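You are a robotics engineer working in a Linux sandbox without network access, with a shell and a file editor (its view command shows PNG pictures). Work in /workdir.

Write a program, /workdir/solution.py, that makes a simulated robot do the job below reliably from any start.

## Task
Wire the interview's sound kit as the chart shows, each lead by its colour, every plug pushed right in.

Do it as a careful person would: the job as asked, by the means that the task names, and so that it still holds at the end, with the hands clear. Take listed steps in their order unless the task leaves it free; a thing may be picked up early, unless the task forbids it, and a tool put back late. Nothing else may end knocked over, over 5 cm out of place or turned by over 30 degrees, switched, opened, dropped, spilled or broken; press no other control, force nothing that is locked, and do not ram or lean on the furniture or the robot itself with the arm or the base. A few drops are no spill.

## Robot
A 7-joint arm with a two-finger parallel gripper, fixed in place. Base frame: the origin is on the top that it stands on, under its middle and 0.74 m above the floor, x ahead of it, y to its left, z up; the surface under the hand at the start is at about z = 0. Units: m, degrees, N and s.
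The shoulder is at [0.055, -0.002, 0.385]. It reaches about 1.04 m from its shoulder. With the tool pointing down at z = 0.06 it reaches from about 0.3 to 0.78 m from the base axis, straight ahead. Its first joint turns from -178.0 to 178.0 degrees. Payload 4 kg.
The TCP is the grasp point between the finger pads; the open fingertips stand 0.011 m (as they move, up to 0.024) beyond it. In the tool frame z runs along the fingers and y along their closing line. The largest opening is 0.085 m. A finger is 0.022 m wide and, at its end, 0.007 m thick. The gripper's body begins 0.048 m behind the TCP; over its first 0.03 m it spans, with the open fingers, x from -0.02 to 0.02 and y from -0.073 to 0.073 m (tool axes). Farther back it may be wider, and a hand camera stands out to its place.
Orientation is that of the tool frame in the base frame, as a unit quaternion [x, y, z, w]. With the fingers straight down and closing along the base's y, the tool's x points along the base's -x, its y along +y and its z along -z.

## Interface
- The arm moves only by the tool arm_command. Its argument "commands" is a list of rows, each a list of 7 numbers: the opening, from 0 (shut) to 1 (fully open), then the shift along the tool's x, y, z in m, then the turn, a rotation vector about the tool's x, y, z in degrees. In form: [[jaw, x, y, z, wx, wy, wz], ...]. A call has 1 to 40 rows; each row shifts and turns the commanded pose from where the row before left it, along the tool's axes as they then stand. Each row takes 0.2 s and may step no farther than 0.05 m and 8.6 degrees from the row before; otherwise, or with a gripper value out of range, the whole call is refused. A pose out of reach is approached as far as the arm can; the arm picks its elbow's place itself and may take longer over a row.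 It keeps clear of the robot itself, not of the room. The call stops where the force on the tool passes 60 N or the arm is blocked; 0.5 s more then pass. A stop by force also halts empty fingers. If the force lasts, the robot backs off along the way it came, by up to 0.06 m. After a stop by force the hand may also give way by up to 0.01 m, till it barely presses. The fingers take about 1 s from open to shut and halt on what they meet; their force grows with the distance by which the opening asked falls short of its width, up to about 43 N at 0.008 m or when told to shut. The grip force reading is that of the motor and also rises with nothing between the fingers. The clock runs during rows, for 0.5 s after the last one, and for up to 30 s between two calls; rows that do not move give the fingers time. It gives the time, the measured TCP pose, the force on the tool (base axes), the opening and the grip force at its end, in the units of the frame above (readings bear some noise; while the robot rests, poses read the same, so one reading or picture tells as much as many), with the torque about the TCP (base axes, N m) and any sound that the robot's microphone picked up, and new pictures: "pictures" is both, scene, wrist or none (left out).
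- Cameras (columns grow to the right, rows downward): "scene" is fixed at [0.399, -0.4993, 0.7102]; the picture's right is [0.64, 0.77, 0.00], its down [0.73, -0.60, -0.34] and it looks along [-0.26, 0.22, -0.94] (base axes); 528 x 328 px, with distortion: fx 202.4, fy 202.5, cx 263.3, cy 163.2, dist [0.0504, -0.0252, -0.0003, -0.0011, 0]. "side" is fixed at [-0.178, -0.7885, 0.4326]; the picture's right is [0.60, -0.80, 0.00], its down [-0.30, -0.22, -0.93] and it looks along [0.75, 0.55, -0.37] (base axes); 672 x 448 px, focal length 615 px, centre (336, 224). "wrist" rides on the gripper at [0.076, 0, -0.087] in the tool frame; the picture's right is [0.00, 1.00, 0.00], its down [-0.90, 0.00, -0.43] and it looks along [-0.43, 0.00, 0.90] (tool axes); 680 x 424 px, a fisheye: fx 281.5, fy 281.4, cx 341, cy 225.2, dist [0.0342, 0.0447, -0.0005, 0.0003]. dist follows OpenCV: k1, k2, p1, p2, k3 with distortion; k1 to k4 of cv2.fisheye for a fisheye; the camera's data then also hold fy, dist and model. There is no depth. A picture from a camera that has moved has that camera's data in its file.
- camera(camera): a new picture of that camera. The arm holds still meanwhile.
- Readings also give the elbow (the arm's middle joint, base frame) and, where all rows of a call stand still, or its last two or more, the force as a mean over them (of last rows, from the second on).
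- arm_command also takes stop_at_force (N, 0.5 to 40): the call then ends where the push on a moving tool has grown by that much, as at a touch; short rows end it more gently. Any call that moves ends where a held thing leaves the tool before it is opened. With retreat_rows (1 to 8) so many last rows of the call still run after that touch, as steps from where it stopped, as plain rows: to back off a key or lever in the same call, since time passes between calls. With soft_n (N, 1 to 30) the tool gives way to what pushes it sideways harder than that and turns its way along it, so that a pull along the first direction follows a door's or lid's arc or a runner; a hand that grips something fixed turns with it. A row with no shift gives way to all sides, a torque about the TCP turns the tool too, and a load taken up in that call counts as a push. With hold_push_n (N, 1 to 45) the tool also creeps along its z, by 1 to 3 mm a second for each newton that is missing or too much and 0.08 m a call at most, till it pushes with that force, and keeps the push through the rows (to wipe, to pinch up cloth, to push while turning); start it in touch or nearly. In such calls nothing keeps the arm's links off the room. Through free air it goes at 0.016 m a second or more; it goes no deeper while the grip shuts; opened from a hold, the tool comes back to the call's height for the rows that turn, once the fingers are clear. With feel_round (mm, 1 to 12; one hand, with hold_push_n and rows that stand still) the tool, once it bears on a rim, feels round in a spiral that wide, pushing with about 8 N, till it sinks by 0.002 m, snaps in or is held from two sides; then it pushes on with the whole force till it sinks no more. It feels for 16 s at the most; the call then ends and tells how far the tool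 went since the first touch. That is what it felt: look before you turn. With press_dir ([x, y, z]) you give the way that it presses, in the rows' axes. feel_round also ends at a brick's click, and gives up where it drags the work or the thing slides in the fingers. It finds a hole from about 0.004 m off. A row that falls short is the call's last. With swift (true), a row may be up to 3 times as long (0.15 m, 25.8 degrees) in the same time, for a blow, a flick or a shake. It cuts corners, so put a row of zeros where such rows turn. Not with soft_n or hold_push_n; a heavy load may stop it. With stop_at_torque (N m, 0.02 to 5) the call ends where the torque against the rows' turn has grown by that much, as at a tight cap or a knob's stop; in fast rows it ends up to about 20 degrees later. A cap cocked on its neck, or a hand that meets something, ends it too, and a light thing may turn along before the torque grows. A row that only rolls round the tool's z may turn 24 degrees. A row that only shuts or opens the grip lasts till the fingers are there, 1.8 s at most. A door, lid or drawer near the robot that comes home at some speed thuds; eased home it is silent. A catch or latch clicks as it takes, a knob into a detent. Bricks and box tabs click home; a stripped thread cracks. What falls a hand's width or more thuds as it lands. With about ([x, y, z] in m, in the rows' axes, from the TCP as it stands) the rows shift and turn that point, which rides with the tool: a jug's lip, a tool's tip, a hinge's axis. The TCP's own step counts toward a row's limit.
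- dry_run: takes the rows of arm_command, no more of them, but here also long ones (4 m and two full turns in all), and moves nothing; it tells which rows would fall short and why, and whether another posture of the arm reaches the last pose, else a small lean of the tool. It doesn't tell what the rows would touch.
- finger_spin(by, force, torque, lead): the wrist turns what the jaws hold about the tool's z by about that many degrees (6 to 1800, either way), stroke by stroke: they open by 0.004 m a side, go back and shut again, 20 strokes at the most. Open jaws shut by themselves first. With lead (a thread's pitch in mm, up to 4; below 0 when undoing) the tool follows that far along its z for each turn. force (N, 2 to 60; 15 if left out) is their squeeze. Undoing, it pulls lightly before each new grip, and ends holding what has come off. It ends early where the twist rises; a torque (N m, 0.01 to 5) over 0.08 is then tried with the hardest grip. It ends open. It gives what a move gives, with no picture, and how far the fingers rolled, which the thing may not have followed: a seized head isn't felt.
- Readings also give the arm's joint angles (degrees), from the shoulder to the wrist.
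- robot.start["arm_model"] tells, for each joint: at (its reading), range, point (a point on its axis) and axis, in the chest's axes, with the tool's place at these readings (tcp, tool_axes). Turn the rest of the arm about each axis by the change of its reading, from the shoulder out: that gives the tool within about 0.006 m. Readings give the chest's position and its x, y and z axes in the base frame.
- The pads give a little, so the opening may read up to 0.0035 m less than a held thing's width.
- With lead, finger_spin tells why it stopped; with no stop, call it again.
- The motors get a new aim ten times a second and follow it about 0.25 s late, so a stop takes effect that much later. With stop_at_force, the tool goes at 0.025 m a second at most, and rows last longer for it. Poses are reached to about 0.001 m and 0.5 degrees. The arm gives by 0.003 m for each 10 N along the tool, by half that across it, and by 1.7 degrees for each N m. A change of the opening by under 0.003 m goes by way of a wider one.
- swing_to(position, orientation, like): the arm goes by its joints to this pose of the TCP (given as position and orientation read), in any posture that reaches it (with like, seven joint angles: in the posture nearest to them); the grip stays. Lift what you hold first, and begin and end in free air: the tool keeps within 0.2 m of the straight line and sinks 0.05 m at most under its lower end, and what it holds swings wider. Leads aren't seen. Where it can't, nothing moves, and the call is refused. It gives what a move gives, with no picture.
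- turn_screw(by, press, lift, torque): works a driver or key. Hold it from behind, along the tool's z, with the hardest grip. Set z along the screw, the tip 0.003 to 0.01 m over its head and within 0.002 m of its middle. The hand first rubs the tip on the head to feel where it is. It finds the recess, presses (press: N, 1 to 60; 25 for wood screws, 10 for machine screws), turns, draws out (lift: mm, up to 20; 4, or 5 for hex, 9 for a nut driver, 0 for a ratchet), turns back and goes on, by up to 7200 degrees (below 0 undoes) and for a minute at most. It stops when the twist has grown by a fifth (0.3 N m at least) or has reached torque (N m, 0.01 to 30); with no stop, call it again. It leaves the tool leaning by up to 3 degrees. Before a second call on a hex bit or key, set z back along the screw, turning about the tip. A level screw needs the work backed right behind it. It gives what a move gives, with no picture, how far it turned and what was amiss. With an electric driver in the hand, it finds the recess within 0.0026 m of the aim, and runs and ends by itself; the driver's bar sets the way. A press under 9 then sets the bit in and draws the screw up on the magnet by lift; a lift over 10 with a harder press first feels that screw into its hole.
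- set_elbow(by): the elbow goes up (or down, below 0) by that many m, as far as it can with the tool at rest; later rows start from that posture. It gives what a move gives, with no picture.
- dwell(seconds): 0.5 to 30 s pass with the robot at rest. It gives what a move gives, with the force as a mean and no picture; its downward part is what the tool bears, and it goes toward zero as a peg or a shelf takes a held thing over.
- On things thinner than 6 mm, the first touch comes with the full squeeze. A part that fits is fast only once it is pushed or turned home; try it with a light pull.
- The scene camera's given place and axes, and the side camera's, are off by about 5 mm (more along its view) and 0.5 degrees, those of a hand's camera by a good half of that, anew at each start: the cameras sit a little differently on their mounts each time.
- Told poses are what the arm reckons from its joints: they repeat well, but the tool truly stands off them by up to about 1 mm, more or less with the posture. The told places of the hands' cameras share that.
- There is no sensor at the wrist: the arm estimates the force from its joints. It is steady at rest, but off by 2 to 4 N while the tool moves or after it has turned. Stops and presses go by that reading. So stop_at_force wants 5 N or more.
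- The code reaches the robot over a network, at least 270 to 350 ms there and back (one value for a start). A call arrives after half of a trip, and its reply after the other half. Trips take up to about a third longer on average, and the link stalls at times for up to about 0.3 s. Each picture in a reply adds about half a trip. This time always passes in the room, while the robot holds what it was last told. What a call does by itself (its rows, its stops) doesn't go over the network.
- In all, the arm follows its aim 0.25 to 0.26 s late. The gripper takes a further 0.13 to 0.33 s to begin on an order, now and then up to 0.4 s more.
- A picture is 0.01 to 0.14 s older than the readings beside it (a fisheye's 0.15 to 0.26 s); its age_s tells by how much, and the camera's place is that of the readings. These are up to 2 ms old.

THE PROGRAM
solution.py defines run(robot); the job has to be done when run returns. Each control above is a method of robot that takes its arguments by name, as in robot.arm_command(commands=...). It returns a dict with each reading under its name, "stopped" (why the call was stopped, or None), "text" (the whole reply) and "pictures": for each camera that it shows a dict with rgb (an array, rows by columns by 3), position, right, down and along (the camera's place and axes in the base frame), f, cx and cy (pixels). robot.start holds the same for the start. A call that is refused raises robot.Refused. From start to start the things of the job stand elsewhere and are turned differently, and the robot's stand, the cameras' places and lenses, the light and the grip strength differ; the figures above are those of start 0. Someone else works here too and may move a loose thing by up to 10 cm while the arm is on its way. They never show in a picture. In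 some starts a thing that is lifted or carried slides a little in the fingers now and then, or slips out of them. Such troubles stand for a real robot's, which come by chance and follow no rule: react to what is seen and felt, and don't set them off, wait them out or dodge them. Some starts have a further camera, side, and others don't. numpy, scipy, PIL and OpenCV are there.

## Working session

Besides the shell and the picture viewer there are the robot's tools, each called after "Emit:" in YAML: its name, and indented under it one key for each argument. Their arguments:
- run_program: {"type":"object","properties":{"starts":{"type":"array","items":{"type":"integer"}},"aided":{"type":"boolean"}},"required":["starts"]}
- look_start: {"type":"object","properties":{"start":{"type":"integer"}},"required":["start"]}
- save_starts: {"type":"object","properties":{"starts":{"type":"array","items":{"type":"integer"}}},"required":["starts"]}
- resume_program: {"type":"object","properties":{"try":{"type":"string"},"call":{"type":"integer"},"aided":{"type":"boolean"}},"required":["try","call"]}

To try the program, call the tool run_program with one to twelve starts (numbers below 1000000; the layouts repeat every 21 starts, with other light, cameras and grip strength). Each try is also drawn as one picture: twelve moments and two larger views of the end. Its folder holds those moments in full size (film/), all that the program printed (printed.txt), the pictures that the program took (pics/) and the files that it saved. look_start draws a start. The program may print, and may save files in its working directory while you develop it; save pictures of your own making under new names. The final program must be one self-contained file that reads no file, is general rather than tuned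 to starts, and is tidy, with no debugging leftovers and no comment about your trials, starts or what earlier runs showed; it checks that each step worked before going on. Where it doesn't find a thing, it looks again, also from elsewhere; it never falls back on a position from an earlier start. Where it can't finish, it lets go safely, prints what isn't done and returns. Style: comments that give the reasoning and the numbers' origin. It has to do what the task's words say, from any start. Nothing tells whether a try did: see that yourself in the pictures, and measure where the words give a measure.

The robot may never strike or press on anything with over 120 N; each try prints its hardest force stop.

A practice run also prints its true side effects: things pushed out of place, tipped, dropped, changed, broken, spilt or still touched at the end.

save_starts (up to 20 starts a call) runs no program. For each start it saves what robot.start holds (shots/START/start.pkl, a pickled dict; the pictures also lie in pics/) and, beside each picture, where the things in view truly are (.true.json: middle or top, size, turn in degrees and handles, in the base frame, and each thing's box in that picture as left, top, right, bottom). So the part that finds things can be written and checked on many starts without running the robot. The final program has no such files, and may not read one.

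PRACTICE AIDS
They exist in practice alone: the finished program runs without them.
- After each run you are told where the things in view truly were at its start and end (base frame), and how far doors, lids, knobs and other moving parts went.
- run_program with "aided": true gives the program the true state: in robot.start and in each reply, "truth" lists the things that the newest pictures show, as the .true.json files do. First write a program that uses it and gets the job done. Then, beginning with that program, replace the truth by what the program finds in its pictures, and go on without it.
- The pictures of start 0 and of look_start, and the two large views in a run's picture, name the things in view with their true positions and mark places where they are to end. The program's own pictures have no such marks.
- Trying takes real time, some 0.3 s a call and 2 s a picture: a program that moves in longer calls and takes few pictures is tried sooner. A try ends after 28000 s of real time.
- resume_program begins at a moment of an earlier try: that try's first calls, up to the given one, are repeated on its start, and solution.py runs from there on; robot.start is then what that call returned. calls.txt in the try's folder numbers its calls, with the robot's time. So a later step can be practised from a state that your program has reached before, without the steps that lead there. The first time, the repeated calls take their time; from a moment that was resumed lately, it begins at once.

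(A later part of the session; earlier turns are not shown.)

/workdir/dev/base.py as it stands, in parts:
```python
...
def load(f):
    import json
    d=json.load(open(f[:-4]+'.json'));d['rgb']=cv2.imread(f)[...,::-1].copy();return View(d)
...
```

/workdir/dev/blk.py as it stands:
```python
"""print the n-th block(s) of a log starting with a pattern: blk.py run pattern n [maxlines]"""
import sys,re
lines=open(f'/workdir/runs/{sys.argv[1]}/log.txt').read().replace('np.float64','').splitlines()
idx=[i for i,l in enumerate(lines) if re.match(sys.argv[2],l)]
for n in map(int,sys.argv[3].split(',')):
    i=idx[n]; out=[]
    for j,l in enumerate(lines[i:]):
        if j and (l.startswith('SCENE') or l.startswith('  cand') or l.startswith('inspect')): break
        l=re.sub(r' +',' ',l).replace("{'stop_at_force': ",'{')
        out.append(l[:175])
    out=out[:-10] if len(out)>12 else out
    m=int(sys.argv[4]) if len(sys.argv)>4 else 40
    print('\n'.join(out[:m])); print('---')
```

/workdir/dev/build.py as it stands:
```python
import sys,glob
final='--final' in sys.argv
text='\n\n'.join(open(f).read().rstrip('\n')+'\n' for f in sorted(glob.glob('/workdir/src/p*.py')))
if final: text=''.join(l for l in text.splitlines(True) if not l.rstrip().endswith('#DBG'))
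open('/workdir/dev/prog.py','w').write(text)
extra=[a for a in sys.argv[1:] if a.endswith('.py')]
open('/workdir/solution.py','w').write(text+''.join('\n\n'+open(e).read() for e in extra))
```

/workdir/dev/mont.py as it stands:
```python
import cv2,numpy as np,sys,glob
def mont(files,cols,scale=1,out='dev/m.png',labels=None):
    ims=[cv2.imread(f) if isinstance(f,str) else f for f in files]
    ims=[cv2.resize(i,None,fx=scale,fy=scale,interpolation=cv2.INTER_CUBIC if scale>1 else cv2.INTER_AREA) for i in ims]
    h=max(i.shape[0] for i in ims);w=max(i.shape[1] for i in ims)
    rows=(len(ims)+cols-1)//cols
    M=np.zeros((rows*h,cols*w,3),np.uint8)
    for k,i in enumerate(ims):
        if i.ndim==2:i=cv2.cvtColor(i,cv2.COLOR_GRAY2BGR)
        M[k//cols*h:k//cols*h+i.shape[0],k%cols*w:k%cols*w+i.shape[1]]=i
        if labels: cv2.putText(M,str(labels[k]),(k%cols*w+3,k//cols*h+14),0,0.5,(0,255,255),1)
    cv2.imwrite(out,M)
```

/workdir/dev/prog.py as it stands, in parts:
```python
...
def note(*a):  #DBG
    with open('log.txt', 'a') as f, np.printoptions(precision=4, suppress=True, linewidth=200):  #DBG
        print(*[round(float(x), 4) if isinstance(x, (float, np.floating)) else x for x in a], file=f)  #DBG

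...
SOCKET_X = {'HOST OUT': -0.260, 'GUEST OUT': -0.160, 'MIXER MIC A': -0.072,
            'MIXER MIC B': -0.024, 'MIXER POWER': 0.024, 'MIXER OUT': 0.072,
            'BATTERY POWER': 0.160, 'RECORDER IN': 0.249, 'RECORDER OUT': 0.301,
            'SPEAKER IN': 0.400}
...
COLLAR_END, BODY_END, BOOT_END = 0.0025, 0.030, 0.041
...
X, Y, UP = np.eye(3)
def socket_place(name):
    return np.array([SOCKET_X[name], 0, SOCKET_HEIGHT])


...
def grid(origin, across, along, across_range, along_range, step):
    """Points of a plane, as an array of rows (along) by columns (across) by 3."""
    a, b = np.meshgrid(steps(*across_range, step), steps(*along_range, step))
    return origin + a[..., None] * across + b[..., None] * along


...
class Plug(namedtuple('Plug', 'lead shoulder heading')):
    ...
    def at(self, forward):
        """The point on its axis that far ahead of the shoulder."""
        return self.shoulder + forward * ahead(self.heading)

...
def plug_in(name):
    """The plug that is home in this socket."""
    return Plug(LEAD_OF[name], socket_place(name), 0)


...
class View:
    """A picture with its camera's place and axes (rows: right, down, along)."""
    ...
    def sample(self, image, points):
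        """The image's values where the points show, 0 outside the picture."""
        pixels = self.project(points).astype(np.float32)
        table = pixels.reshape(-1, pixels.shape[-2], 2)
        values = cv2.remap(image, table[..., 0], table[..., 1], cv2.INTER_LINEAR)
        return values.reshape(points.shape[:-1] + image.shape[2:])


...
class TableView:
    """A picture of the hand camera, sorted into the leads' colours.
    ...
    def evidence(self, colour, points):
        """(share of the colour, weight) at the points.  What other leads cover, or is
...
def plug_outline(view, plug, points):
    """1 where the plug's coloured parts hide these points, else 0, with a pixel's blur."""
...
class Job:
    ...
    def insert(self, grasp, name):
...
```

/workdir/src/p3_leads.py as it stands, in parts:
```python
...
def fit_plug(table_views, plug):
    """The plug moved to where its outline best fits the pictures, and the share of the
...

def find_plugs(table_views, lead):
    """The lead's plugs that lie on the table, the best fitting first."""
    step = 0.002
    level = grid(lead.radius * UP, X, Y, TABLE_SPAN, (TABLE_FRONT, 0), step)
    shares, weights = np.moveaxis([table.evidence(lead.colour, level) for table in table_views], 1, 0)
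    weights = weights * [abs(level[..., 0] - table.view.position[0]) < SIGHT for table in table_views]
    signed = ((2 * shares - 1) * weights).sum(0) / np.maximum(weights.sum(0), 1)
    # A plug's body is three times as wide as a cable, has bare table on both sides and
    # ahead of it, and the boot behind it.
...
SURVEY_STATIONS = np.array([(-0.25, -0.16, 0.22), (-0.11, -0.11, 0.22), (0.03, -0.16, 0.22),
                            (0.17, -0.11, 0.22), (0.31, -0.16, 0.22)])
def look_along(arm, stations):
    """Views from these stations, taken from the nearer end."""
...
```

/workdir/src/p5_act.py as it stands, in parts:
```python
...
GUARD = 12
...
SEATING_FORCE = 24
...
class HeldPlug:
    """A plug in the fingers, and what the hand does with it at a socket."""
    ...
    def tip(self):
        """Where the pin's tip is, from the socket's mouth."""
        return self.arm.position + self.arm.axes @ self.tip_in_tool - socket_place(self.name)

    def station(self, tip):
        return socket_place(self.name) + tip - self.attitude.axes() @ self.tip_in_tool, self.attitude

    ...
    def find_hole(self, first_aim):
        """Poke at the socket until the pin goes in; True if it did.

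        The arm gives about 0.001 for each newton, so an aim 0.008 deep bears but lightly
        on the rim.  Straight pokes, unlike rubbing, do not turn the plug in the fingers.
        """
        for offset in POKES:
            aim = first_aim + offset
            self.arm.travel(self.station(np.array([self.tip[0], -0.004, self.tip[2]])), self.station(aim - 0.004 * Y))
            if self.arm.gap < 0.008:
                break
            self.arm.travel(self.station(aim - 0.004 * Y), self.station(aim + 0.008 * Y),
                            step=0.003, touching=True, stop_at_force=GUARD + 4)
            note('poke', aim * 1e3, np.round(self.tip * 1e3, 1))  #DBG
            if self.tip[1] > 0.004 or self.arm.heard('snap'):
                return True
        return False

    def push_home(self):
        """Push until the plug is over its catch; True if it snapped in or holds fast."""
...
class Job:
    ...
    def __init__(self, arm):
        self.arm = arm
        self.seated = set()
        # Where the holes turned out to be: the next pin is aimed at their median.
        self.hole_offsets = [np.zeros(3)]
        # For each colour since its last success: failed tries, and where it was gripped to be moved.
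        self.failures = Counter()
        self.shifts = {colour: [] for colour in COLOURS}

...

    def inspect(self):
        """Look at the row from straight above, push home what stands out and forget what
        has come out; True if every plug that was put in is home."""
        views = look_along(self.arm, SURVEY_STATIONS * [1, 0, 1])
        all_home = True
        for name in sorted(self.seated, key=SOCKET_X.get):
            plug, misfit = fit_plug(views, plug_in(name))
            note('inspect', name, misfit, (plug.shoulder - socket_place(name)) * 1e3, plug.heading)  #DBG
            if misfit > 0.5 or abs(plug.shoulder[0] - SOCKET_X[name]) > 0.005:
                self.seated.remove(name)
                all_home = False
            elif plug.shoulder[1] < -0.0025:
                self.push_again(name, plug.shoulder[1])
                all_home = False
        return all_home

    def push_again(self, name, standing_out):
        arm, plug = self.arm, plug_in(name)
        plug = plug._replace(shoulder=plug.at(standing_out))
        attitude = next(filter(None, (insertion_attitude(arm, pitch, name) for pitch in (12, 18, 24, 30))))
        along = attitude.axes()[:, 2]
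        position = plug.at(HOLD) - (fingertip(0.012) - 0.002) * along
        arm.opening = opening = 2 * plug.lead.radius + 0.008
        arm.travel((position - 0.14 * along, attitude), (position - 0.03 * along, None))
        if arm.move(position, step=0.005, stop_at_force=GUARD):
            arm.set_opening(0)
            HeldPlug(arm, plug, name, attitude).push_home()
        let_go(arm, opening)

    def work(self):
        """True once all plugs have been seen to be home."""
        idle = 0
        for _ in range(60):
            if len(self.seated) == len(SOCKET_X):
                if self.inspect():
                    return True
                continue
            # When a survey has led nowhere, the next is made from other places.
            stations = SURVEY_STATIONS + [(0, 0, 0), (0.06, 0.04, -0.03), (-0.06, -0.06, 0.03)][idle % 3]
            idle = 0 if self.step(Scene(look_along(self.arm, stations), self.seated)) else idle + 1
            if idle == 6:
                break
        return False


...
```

```bash
cd /workdir && python3 dev/blk.py 007_start0 "SHIFT yellow" 0,1 30; python3 dev/blk.py 007_start0 "SHIFT green" 0,1,3,4 30;  python3 dev/blk.py 007_start16 "SHIFT blue" 0 30
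```

```text
SHIFT yellow 0.0 [-0.0823 -0.0538 0.007 ] (-0.016, 0, 8, 0, 0.003) -> [-0.0423 -0.095 0.007 ] 0.0
 cmd 18 t 220.1 [-81.6 -63.3 75.4] [4. 8.2 0. ] [1.1, -1.1, -0.4] 0.0196 
 look 30
hover 0.0125 [-0.878 -0.3652 0. ] 0.1088 [-0.0386 1.0743 -0.0021]
 cmd 12 {12} t 224.0 [-83.1 -57.8 26.1] [4. 8.1 0.1] [0.0, 1.5, -0.8] 0.0196 
 cmd 2 t 225.9 [-83. -57.9 26.3] [4.5 8.1 0.2] [-0.4, 0.3, -2.1] 0.0136 
grip 0.014 0.0136 [-0.0947 -0.1038 0.4113]
 cmd 21 {12} t 231.0 [-42. -98.5 27.4] [-0.1 8.1 -0. ] [0.8, 1.2, 2.2] 0.0136 
 cmd 2 t 232.4 [-42. -98.5 27.7] [-0.1 8.1 -0. ] [0.2, 0.6, 2.6] 0.0136 
 cmd 2 t 234.1 [-42. -98.5 27.6] [-0.1 8.1 -0. ] [0.3, 1.1, 3.5] 0.0196 
 cmd 8 t 236.5 [ -41.5 -105.6 150.9] [-0.1 8.1 0.2] [0.7, 1.6, 2.4] 0.0196 
---
SHIFT yellow 0.5 [-0.0789 -0.0633 0.007 ] (-0.016, 0, 8, 0, 0.003) -> [-0.0389 -0.095 0.007 ] 0.0
 cmd 18 t 264.8 [-74.9 -72.9 74.2] [21.2 7.8 0.1] [-0.2, 0.1, 1.2] 0.0196 
 look 36
hover 0.0102 [-0.6456 -0.5102 0. ] 0.3044 [ 0.1658 0.2492 -1.2021]
 cmd 12 {12} t 268.8 [-77.8 -66.9 25.8] [21.6 7.9 0. ] [2.1, 1.9, 1.7] 0.0196 
 cmd 2 t 270.7 [-77.8 -66.9 26. ] [21.6 7.9 0. ] [2.0, 2.8, 2.1] 0.0136 
grip 0.014 0.0136 [0.3337 0.2348 0.1113]
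 cmd 20 {12} t 275.6 [-38.2 -98.8 26.8] [-0. 8.1 0.2] [1.6, -2.4, -0.9] 0.0136 
 cmd 2 t 276.9 [-37.9 -97.9 27. ] [-0. 8.1 0.2] [-0.6, -2.6, -1.3] 0.0136 
 cmd 2 t 278.6 [-37.1 -98.6 26.9] [-0. 8.1 0.2] [0.4, 0.3, -2.0] 0.0204 
 cmd 8 t 281.1 [ -37.5 -105.6 150. ] [-0. 8.1 0.2] [2.0, -1.1, -2.7] 0.0204 
---
SHIFT green 0.5 [ 0.384 -0.0776 0.006 ] (-0.028, 0, -12, 8, 0.003) -> [ 0.334 -0.075 0.006] 0.0
 cmd 26 t 1288.9 [373.1 -80.6 73.1] [ 26. -11.9 7.6] [-0.8, -0.3, -4.1] 0.0184 
 look 124
hover 0.0804 [-0.3441 0.3636 0. ] 0.6849 [-1.0464 -0.5266 -3.2525]
 cmd 12 {12} t 1292.9 [385. -86.1 28.2] [ 27. -11.7 8.2] [-1.6, 1.2, 1.4] 0.0184 
 cmd 2 t 1294.8 [385. -86. 28.4] [ 27. -11.7 8.2] [-1.1, 1.3, 1.6] 0.012 
grip 0.012 0.012 [ 0.2366 -0.0566 0.4789]
 cmd 20 {12} t 1299.6 [331.4 -83.9 29. ] [ 0.2 -11.8 8. ] [3.5, 0.9, -0.3] 0.012 
 cmd 2 t 1301.0 [331.9 -84. 28.9] [ 0.2 -11.6 8. ] [2.2, 0.1, -1.0] 0.012 
 cmd 2 t 1302.6 [332.2 -83.7 29.2] [ 0.2 -11.8 8. ] [0.1, -0.2, -0.6] 0.0176 
 cmd 8 t 1305.2 [325.7 -74.3 150.6] [ 0.2 -11.8 8. ] [3.1, 0.0, -1.0] 0.0176 
---
SHIFT green 0.95 [ 0.335 -0.0745 0.006 ] (-0.028, 0, 8, 14, 0.003) -> [ 0.315 -0.105 0.006] 0.0
 cmd 24 t 1328.6 [ 322.6 -102.1 75.5] [ 9.9 7.9 13.8] [-0.7, -1.9, -0.5] 0.0176 
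 look 130
hover 0.0694 [-0.1573 -0.6731 0. ] -0.1687 [ 0.8045 -1.6676 -0.8335]
 cmd 12 {12} t 1332.5 [332.3 -92.6 28.2] [ 9.9 7.9 13.8] [-0.7, -0.8, -0.5] 0.0176 
 cmd 2 t 1334.6 [332.2 -93.8 31.2] [ 9.9 7.9 13.8] [2.1, -0.4, 1.0] 0.0 stopped in row 2: the held thing left the tool; the commanded pose is now the measured one 
grip 0.012 0.0 [ 0.0805 -1.7434 2.9091]
 cmd 2 t 1335.9 [331.6 -95.4 34.3] [ 9.9 7.9 14. ] [1.8, 1.5, -0.9] 0.0 
 cmd 2 t 1337.7 [331.5 -95.3 34.2] [ 9.9 7.9 14. ] [2.0, 0.9, -0.8] 0.018 
 cmd 8 t 1340.2 [ 320.4 -105.3 153.3] [ 9.9 7.7 14. ] [0.7, 1.2, -3.2] 0.018 
---
SHIFT green 0.6 [ 0.4277 -0.0532 0.006 ] (-0.016, 0, 20, 19, 0.003) -> [ 0.3377 -0.075 0.006 ] 0.0
 cmd 26 t 1957.9 [395.1 -67.6 74. ] [-25.2 19.6 19. ] [1.6, 0.0, -1.1] 0.0176 
 look 194
hover 0.0699 [-0.2394 0.5395 0. ] -0.0614 [ 0.3448 0.059 -0.1384]
 cmd 13 {12} t 1962.0 [415.1 -58.4 30.6] [-25.7 19.9 19.1] [0.4, -0.6, -1.2] 0.0176 
 cmd 2 t 1964.0 [416.7 -59.8 35.6] [-25.7 19.8 19.4] [-0.2, 0.0, 0.0] 0.0 stopped in row 2: the held thing left the tool; the commanded pose is now the measured one 
grip 0.012 0.0 [ 1.0298 -1.5344 5.8864]
 cmd 2 t 1965.3 [417.6 -62. 41.4] [-25.7 19.8 19.4] [-0.8, -0.1, -3.0] 0.0 
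 cmd 2 t 1967.0 [417.6 -61.8 41.1] [-25.7 19.8 19.4] [0.0, 0.4, -1.9] 0.018 
 cmd 8 t 1969.4 [396.3 -71.9 155.1] [-25.7 19.8 19.4] [0.0, 0.2, -2.4] 0.018 
---
SHIFT green 1.1 [ 0.4312 -0.0535 0.006 ] (-0.016, 0, 20, 19, 0.003) -> [ 0.3312 -0.075 0.006 ] 0.0
 cmd 26 t 1992.6 [396.9 -65.6 72.7] [-30.3 20. 18.9] [1.1, -0.2, -3.0] 0.018 
 look 200
hover 0.0756 [-0.4576 0.201 0. ] -0.2314 [-0.3061 -0.549 -1.4384]
 cmd 13 {12} t 1996.7 [418.1 -58.3 29.8] [-30.9 20. 18.9] [-0.2, -1.1, 1.3] 0.018 
 cmd 2 t 1998.4 [418.2 -58.3 30.2] [-30.7 20. 18.9] [-1.3, -1.4, 2.1] 0.0112 
grip 0.012 0.0112 [-0.3227 -0.5467 0.4864]
 cmd 29 {12} t 2005.1 [323.4 -86.1 30.9] [-0.1 20.1 18.9] [-0.3, -0.5, -2.0] 0.0112 
 cmd 2 t 2006.4 [323.5 -86.2 31.2] [-0.1 20.1 18.9] [0.3, 0.3, -1.8] 0.0112 
 cmd 2 t 2008.0 [323.6 -87.3 31.4] [-0.1 20.1 18.9] [-1.0, 0.6, -0.1] 0.0176 
 cmd 8 t 2010.5 [ 307.6 -104.9 150.3] [-0.1 20.1 18.9] [-2.7, 1.6, -1.8] 0.0176 
---
SHIFT blue 0.22 [ 0.1411 -0.0347 0.006 ] (-0.028, 0, 20, 0, 0.003) -> [ 0.2011 -0.075 0.006 ] 0.0
 cmd 18 t 949.9 [139.8 -72.5 73.7] [-1.5 20. -0.1] [-1.5, 0.1, 0.3] 0.018 
 look 92
hover 0.0189 [-0.2614 -0.4462 0. ] 0.4632 [-0.2906 -0.0882 -0.1995]
 cmd 13 {12} t 953.9 [142.3 -58.3 30.5] [-1.1 19.9 0.3] [2.7, -2.1, 4.4] 0.018 
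 cmd 2 t 955.7 [142.6 -59. 32.6] [-1.2 19.7 0.6] [3.0, -2.3, 8.1] 0.0 
grip 0.012 0.0 [ 2.003 -3.2256 5.6852]
 cmd 2 t 957.1 [142.6 -58.8 32.9] [-1. 19.8 0.2] [0.8, -0.2, 0.1] 0.0 stopped in row 2: the held thing left the tool; the commanded pose is now the measured one 
 cmd 2 t 958.9 [142.4 -58.8 32.9] [-1.1 19.9 0.3] [-0.7, -0.6, -1.0] 0.0177 
 cmd 8 t 961.4 [142. -76.2 150.1] [-1. 19.8 0.2] [0.6, -0.8, -1.4] 0.018 
---
```

```bash
cd /workdir && cat dev/off.py | head -40 && ls runs/007_start3/look*.pkl | tail -6 && ls runs/007_start14/look*.pkl | tail -6 && cat > dev/looks.py <<'E'
import pickle,sys,os,glob,numpy as np
sys.path.insert(0,'/workdir/dev'); os.makedirs('/tmp/scratch',exist_ok=True)
import prog as P
P.note=lambda *a:None
def tv(run,n):
    pic,pos,axes,tcp,taxes,gap,origin,yaw=pickle.load(open(f'/workdir/runs/{run}/look{n:03d}.pkl','rb'))
    t=P.TableView(P.View(pic,pos,axes),tcp,taxes,gap); t.tcp,t.taxes,t.gap,t.origin,t.yaw=tcp,taxes,gap,origin,yaw
    return t
def last(run): return len(glob.glob(f'/workdir/runs/{run}/look*.pkl'))
E
cat > dev/t2.py <<'E'
from looks import *
from mont import mont
import cv2
ims=[]
for run in ('007_start3','007_start14'):
    n=last(run); T=[tv(run,i) for i in range(n-4,n+1)]
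    for name in ('HOST OUT','MIXER POWER','RECORDER IN','RECORDER OUT','SPEAKER IN'):
        p=P.plug_in(name); t=min(T,key=lambda t:np.linalg.norm(t.view.position-p.middle))
        pts=P.grid(p.shoulder,P.X,-P.Y,(-.015,.015),(-.012,.05),.0002)
        rgb=t.view.sample(t.view.rgb,pts); s,w=t.evidence(p.lead.colour,pts); o=P.plug_outline(t.view,p,pts)
        ims.append(np.hstack([rgb,(np.dstack([s,o*.7,1-w])*255).astype(np.uint8)]))
mont(ims,5,1,'/tmp/scratch/insp.png')
E
cd dev && python3 t2.py
```

```text
import sys;sys.path.insert(0,'dev')
import json,glob,time,prog
from prog import *
from mont import mont
prog.note=lambda *a:None
np.set_printoptions(precision=1,suppress=True,linewidth=200)
def pic(f):
    d=json.load(open(f[:-4]+'.json'));d['rgb']=cv2.imread(f)[...,::-1].copy();return d
class R: start=dict(position=[0,0,0],orientation=[0,1,0,0])
CAM=np.array([[0,1,0],[-.9025,0,-.4308],[-.4308,0,.9025]])
def table_view(arm,p,gap=.085):
    v=arm.view_of(p);ax=v.axes.T@CAM;pos=v.position-ax@[.0748,-.0008,-.0866]
    return TableView(v.shifted(arm.camera_offset),pos,ax,gap)
if __name__=='__main__':
  ims=[]
  for d in sorted(glob.glob('runs/005*')):
    s=d.split('start')[1];P=[pic(f) for f in sorted(glob.glob(d+'/pics/*wrist.png'))];arm=Arm(R);t=time.time()
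    sc,o,yaw=rough_kit([arm.view_of(pic(f)) for f in glob.glob(d+'/pics/000*png')]);arm.shift_frame(o,yaw)
    n,o,yaw=socket_row(arm.view_of(P[1]));arm.shift_frame(o,yaw)
    arm.camera_offset,o,yaw=calibrate([arm.view_of(P[k]) for k in (1,2,3,5,8,9,10)]);arm.shift_frame(o,yaw)
    print(s,round(sc,2),round(n,1),arm.origin*1e3,round(arm.yaw,2),arm.camera_offset*1e3,round(time.time()-t,1))
    T=[table_view(arm,p) for p in P[1:4]]
    th={(t['name'],tuple(t['centre'])):t for f in glob.glob(f'shots/{s}/pics/*true.json') for t in json.load(open(f))['things']}
    for lead in CHART:
        t=time.time();out=[]
        for m,p in find_plugs(T,lead):
            c=p.at((lead.pin_length-.04)/2);tt=min((t for k,t in th.items() if k[0]==lead.colour+' plug'),key=lambda t:np.linalg.norm(arm.from_base(t['centre'])-c))
            out.append(f"{m:.2f} {(c-arm.from_base(tt['centre']))[:2]*1e3} {wrap(p.heading+arm.yaw-tt['yaw']):.1f}")
        print('   ',lead.colour,out,round(time.time()-t,1))
    im=sum(T[0].share[c][...,None]*np.array(k) for c,k in zip(COLOURS,[(0,0,255),(0,255,255),(255,255,255),(255,80,0),(0,255,0)]))+(1-T[0].clear[...,None])*T[0].view.rgb[...,::-1]*.7+T[0].clear[...,None]*20
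    ims.append(np.clip(im,0,255).astype(np.uint8))
  mont(ims,3,.8,'dev/m1.png')
runs/007_start3/look402.pkl
runs/007_start3/look403.pkl
runs/007_start3/look404.pkl
runs/007_start3/look405.pkl
runs/007_start3/look406.pkl
runs/007_start3/look407.pkl
runs/007_start14/look116.pkl
runs/007_start14/look117.pkl
runs/007_start14/look118.pkl
runs/007_start14/look119.pkl
runs/007_start14/look120.pkl
runs/007_start14/look121.pkl
```

View /tmp/scratch/insp.png

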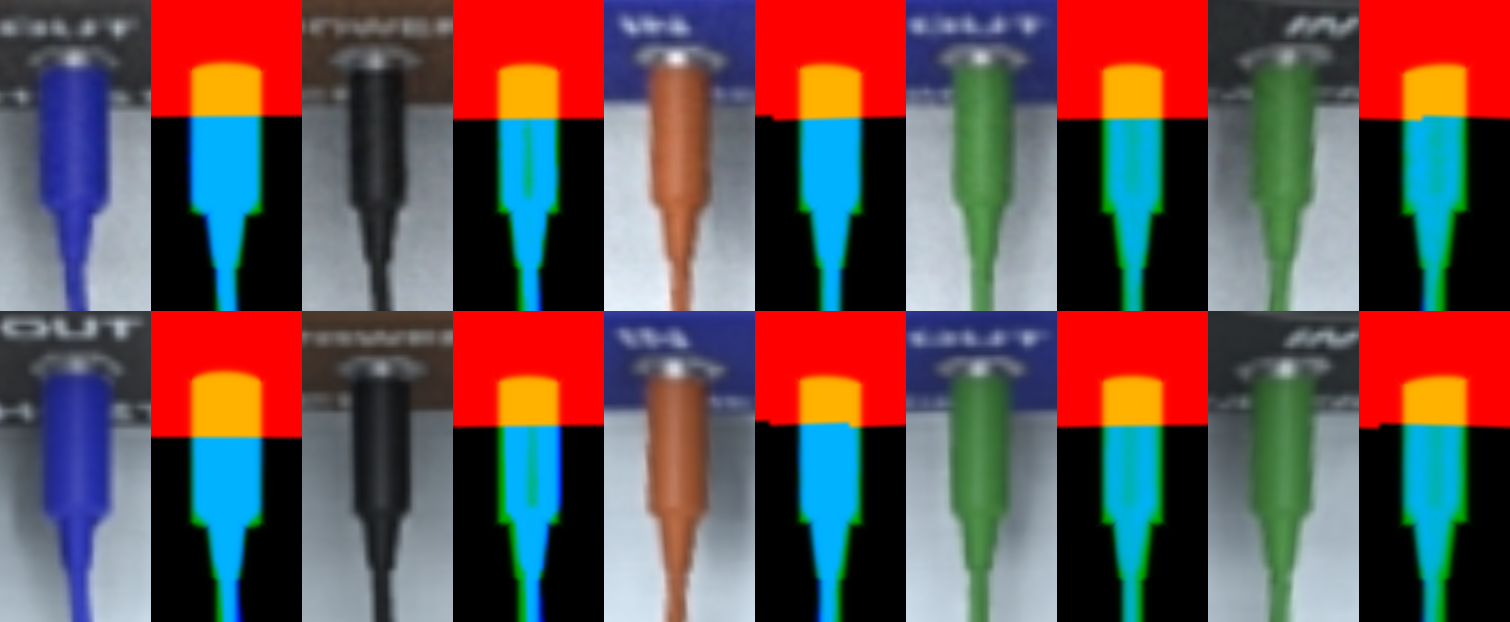

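```bash
cd /workdir && cat > dev/t2.py <<'E'
from looks import *
np.set_printoptions(precision=1,suppress=True,linewidth=220)
def standing_out(view,name):
    plug=P.plug_in(name)
    top=P.grid(plug.shoulder+plug.lead.radius*P.UP,P.X,P.Y,(-.002,.002),(-.02,.002),.0002)
    w=view.sample(view.rgb.min(2).astype(np.float32),top).mean(1)
    lo=np.median(w[:40]);i=np.argmax(w>(lo+w.max())/2)
    return -P.COLLAR_END-top[i,0,1],lo,w.max()
for run in ('007_start3','007_start14','007_start0','007_start16'):
    n=last(run); T=[tv(run,i) for i in range(n-16,n+1)]
    T=[t for t in T if t.tcp[2]>.2][-5:]
    out=[]
    for name in P.SOCKET_X:
        p=P.plug_in(name); t=min(T,key=lambda t:np.linalg.norm(t.view.position-p.middle))
        s,lo,hi=standing_out(t.view,name); out.append(f'{s*1e3:5.1f}({lo:3.0f},{hi:3.0f})')
    print(run,' '.join(out)); print(np.array([t.view.position for t in T[:2]])*1e3)
E
cd dev && python3 t2.py
```

```text
007_start3   0.5( 55,151)   0.5( 42,119)   0.5( 64,164)   0.3( 44,134)   0.7( 44,123)   0.7( 57,140)   0.3( 45,115)   0.1( 76,192)  -0.1( 80,163)  -0.1( 67,120)
[[310.4 -77.4 301.8]
 [169.  -76.6 301.5]]
007_start14   0.3( 48,116)   0.3( 59,166)  -0.5( 62,169)   0.3( 39,106)  -0.1( 40,116)   0.1( 57,145)  -0.1( 47,139)   0.1( 75,178)  -0.1( 72,142)  -0.1( 66,129)
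[[-247.4  -87.4  281.8]
 [-109.   -69.3  303.2]]
007_start0   1.9( 40,101)  12.3( 29, 38)  15.9(108,109)   1.7( 41,116)   5.9( 44,166)   1.5( 41,111)   1.5( 29,104)   1.3( 45,114)   1.1( 60,110)   9.9( 70, 92)
[[-252.7 -233.6  306. ]
 [-112.1 -184.8  306.5]]
007_start16   1.3( 34, 87)   7.5( 58,102)   6.3( 46, 65)   1.5( 35, 97)   6.1( 44,160)  -0.3( 43,120)   1.9( 27,105)   0.9( 42,103)   0.3( 54, 95)  16.1( 49, 50)
[[ 302.2 -238.9  301.9]
 [ 173.5 -187.5  302.8]]
```

```bash
cd /workdir && python3 - <<'E'
import re
p='src/p5_act.py'; s=open(p).read()
s=s.replace('''        The arm gives about 0.001 for each newton, so an aim 0.008 deep bears but lightly
        on the rim.  Straight pokes, unlike rubbing, do not turn the plug in the fingers.
''','''        The arm gives about 0.001 for each newton, so an aim 0.012 deep overcomes the hole's
        friction (5 N) but does no harm on the rim, where the pads yield by 0.002 at most.
        Straight pokes, unlike rubbing, do not turn the plug in the fingers.
''')
s=s.replace('''self.station(aim + 0.008 * Y),
                            step=0.003, touching=True, stop_at_force=GUARD + 4)''','''self.station(aim + 0.012 * Y),
                            step=0.003, touching=True, stop_at_force=SEATING_FORCE)''')
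s=s.replace("if self.tip[1] > 0.004 or","if self.tip[1] > 0.0035 or")
old=s[s.index("    def inspect(self):"):s.index("    def push_again")]
new='''    def inspect(self):
        """Look at the row from straight above, push home what stands out and forget what
        has come out; True if every plug that was put in is home."""
        views = look_along(self.arm, SURVEY_STATIONS * [1, 0, 1])
        all_home = True
        for name in sorted(self.seated, key=SOCKET_X.get):
            plug, misfit = fit_plug(views, plug_in(name))
            short = standing_out(views, name)
            note('inspect', name, misfit, (plug.shoulder - socket_place(name)) * 1e3, short * 1e3)  #DBG
            if misfit > 0.5 or abs(plug.shoulder[0] - SOCKET_X[name]) > 0.005:
                self.seated.remove(name)
                all_home = False
            elif short > 0.002 and name not in self.felt_home:
                self.push_again(name, short)
                all_home = False
        return all_home

'''
s=s.replace(old,new)
s=s.replace("    def push_again(self, name, standing_out):","    def push_again(self, name, short):").replace("plug.at(standing_out))","plug.at(-short))")
s=s.replace('''            HeldPlug(arm, plug, name, attitude).push_home()
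''','''            if HeldPlug(arm, plug, name, attitude).push_home():
                self.felt_home.add(name)
''')
s=s.replace('''        self.seated = set()
''','''        self.seated = set()
        # Plugs that seemed to stand out, and then proved fast when pushed again.
        self.felt_home = set()
''')
s=s.replace("for _ in range(60):","for _ in range(26):")
open(p,'w').write(s)
p='src/p3_leads.py'; s=open(p).read()
s=s.replace('''def find_plugs(table_views, lead):''','''def standing_out(table_views, name):
    """How far the plug in this socket is short of home, told by where, along its top, the
    bright collar begins."""
    plug = plug_in(name)
    view = min((table.view for table in table_views), key=lambda one: np.linalg.norm(one.position - plug.middle))
    top = grid(plug.shoulder + plug.lead.radius * UP, X, Y, (-0.002, 0.002), (-0.02, 0.002), 0.0002)
    whiteness = view.sample(view.rgb.min(2).astype(np.float32), top).mean(1)
    bright = whiteness > (np.median(whiteness[:40]) + whiteness.max()) / 2
    return -COLLAR_END - top[bright.argmax(), 0, 1]


def find_plugs(table_views, lead):''')
open(p,'w').write(s)
E
python3 dev/build.py && python3 -c "import solution"
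```

```text
(no output)
```

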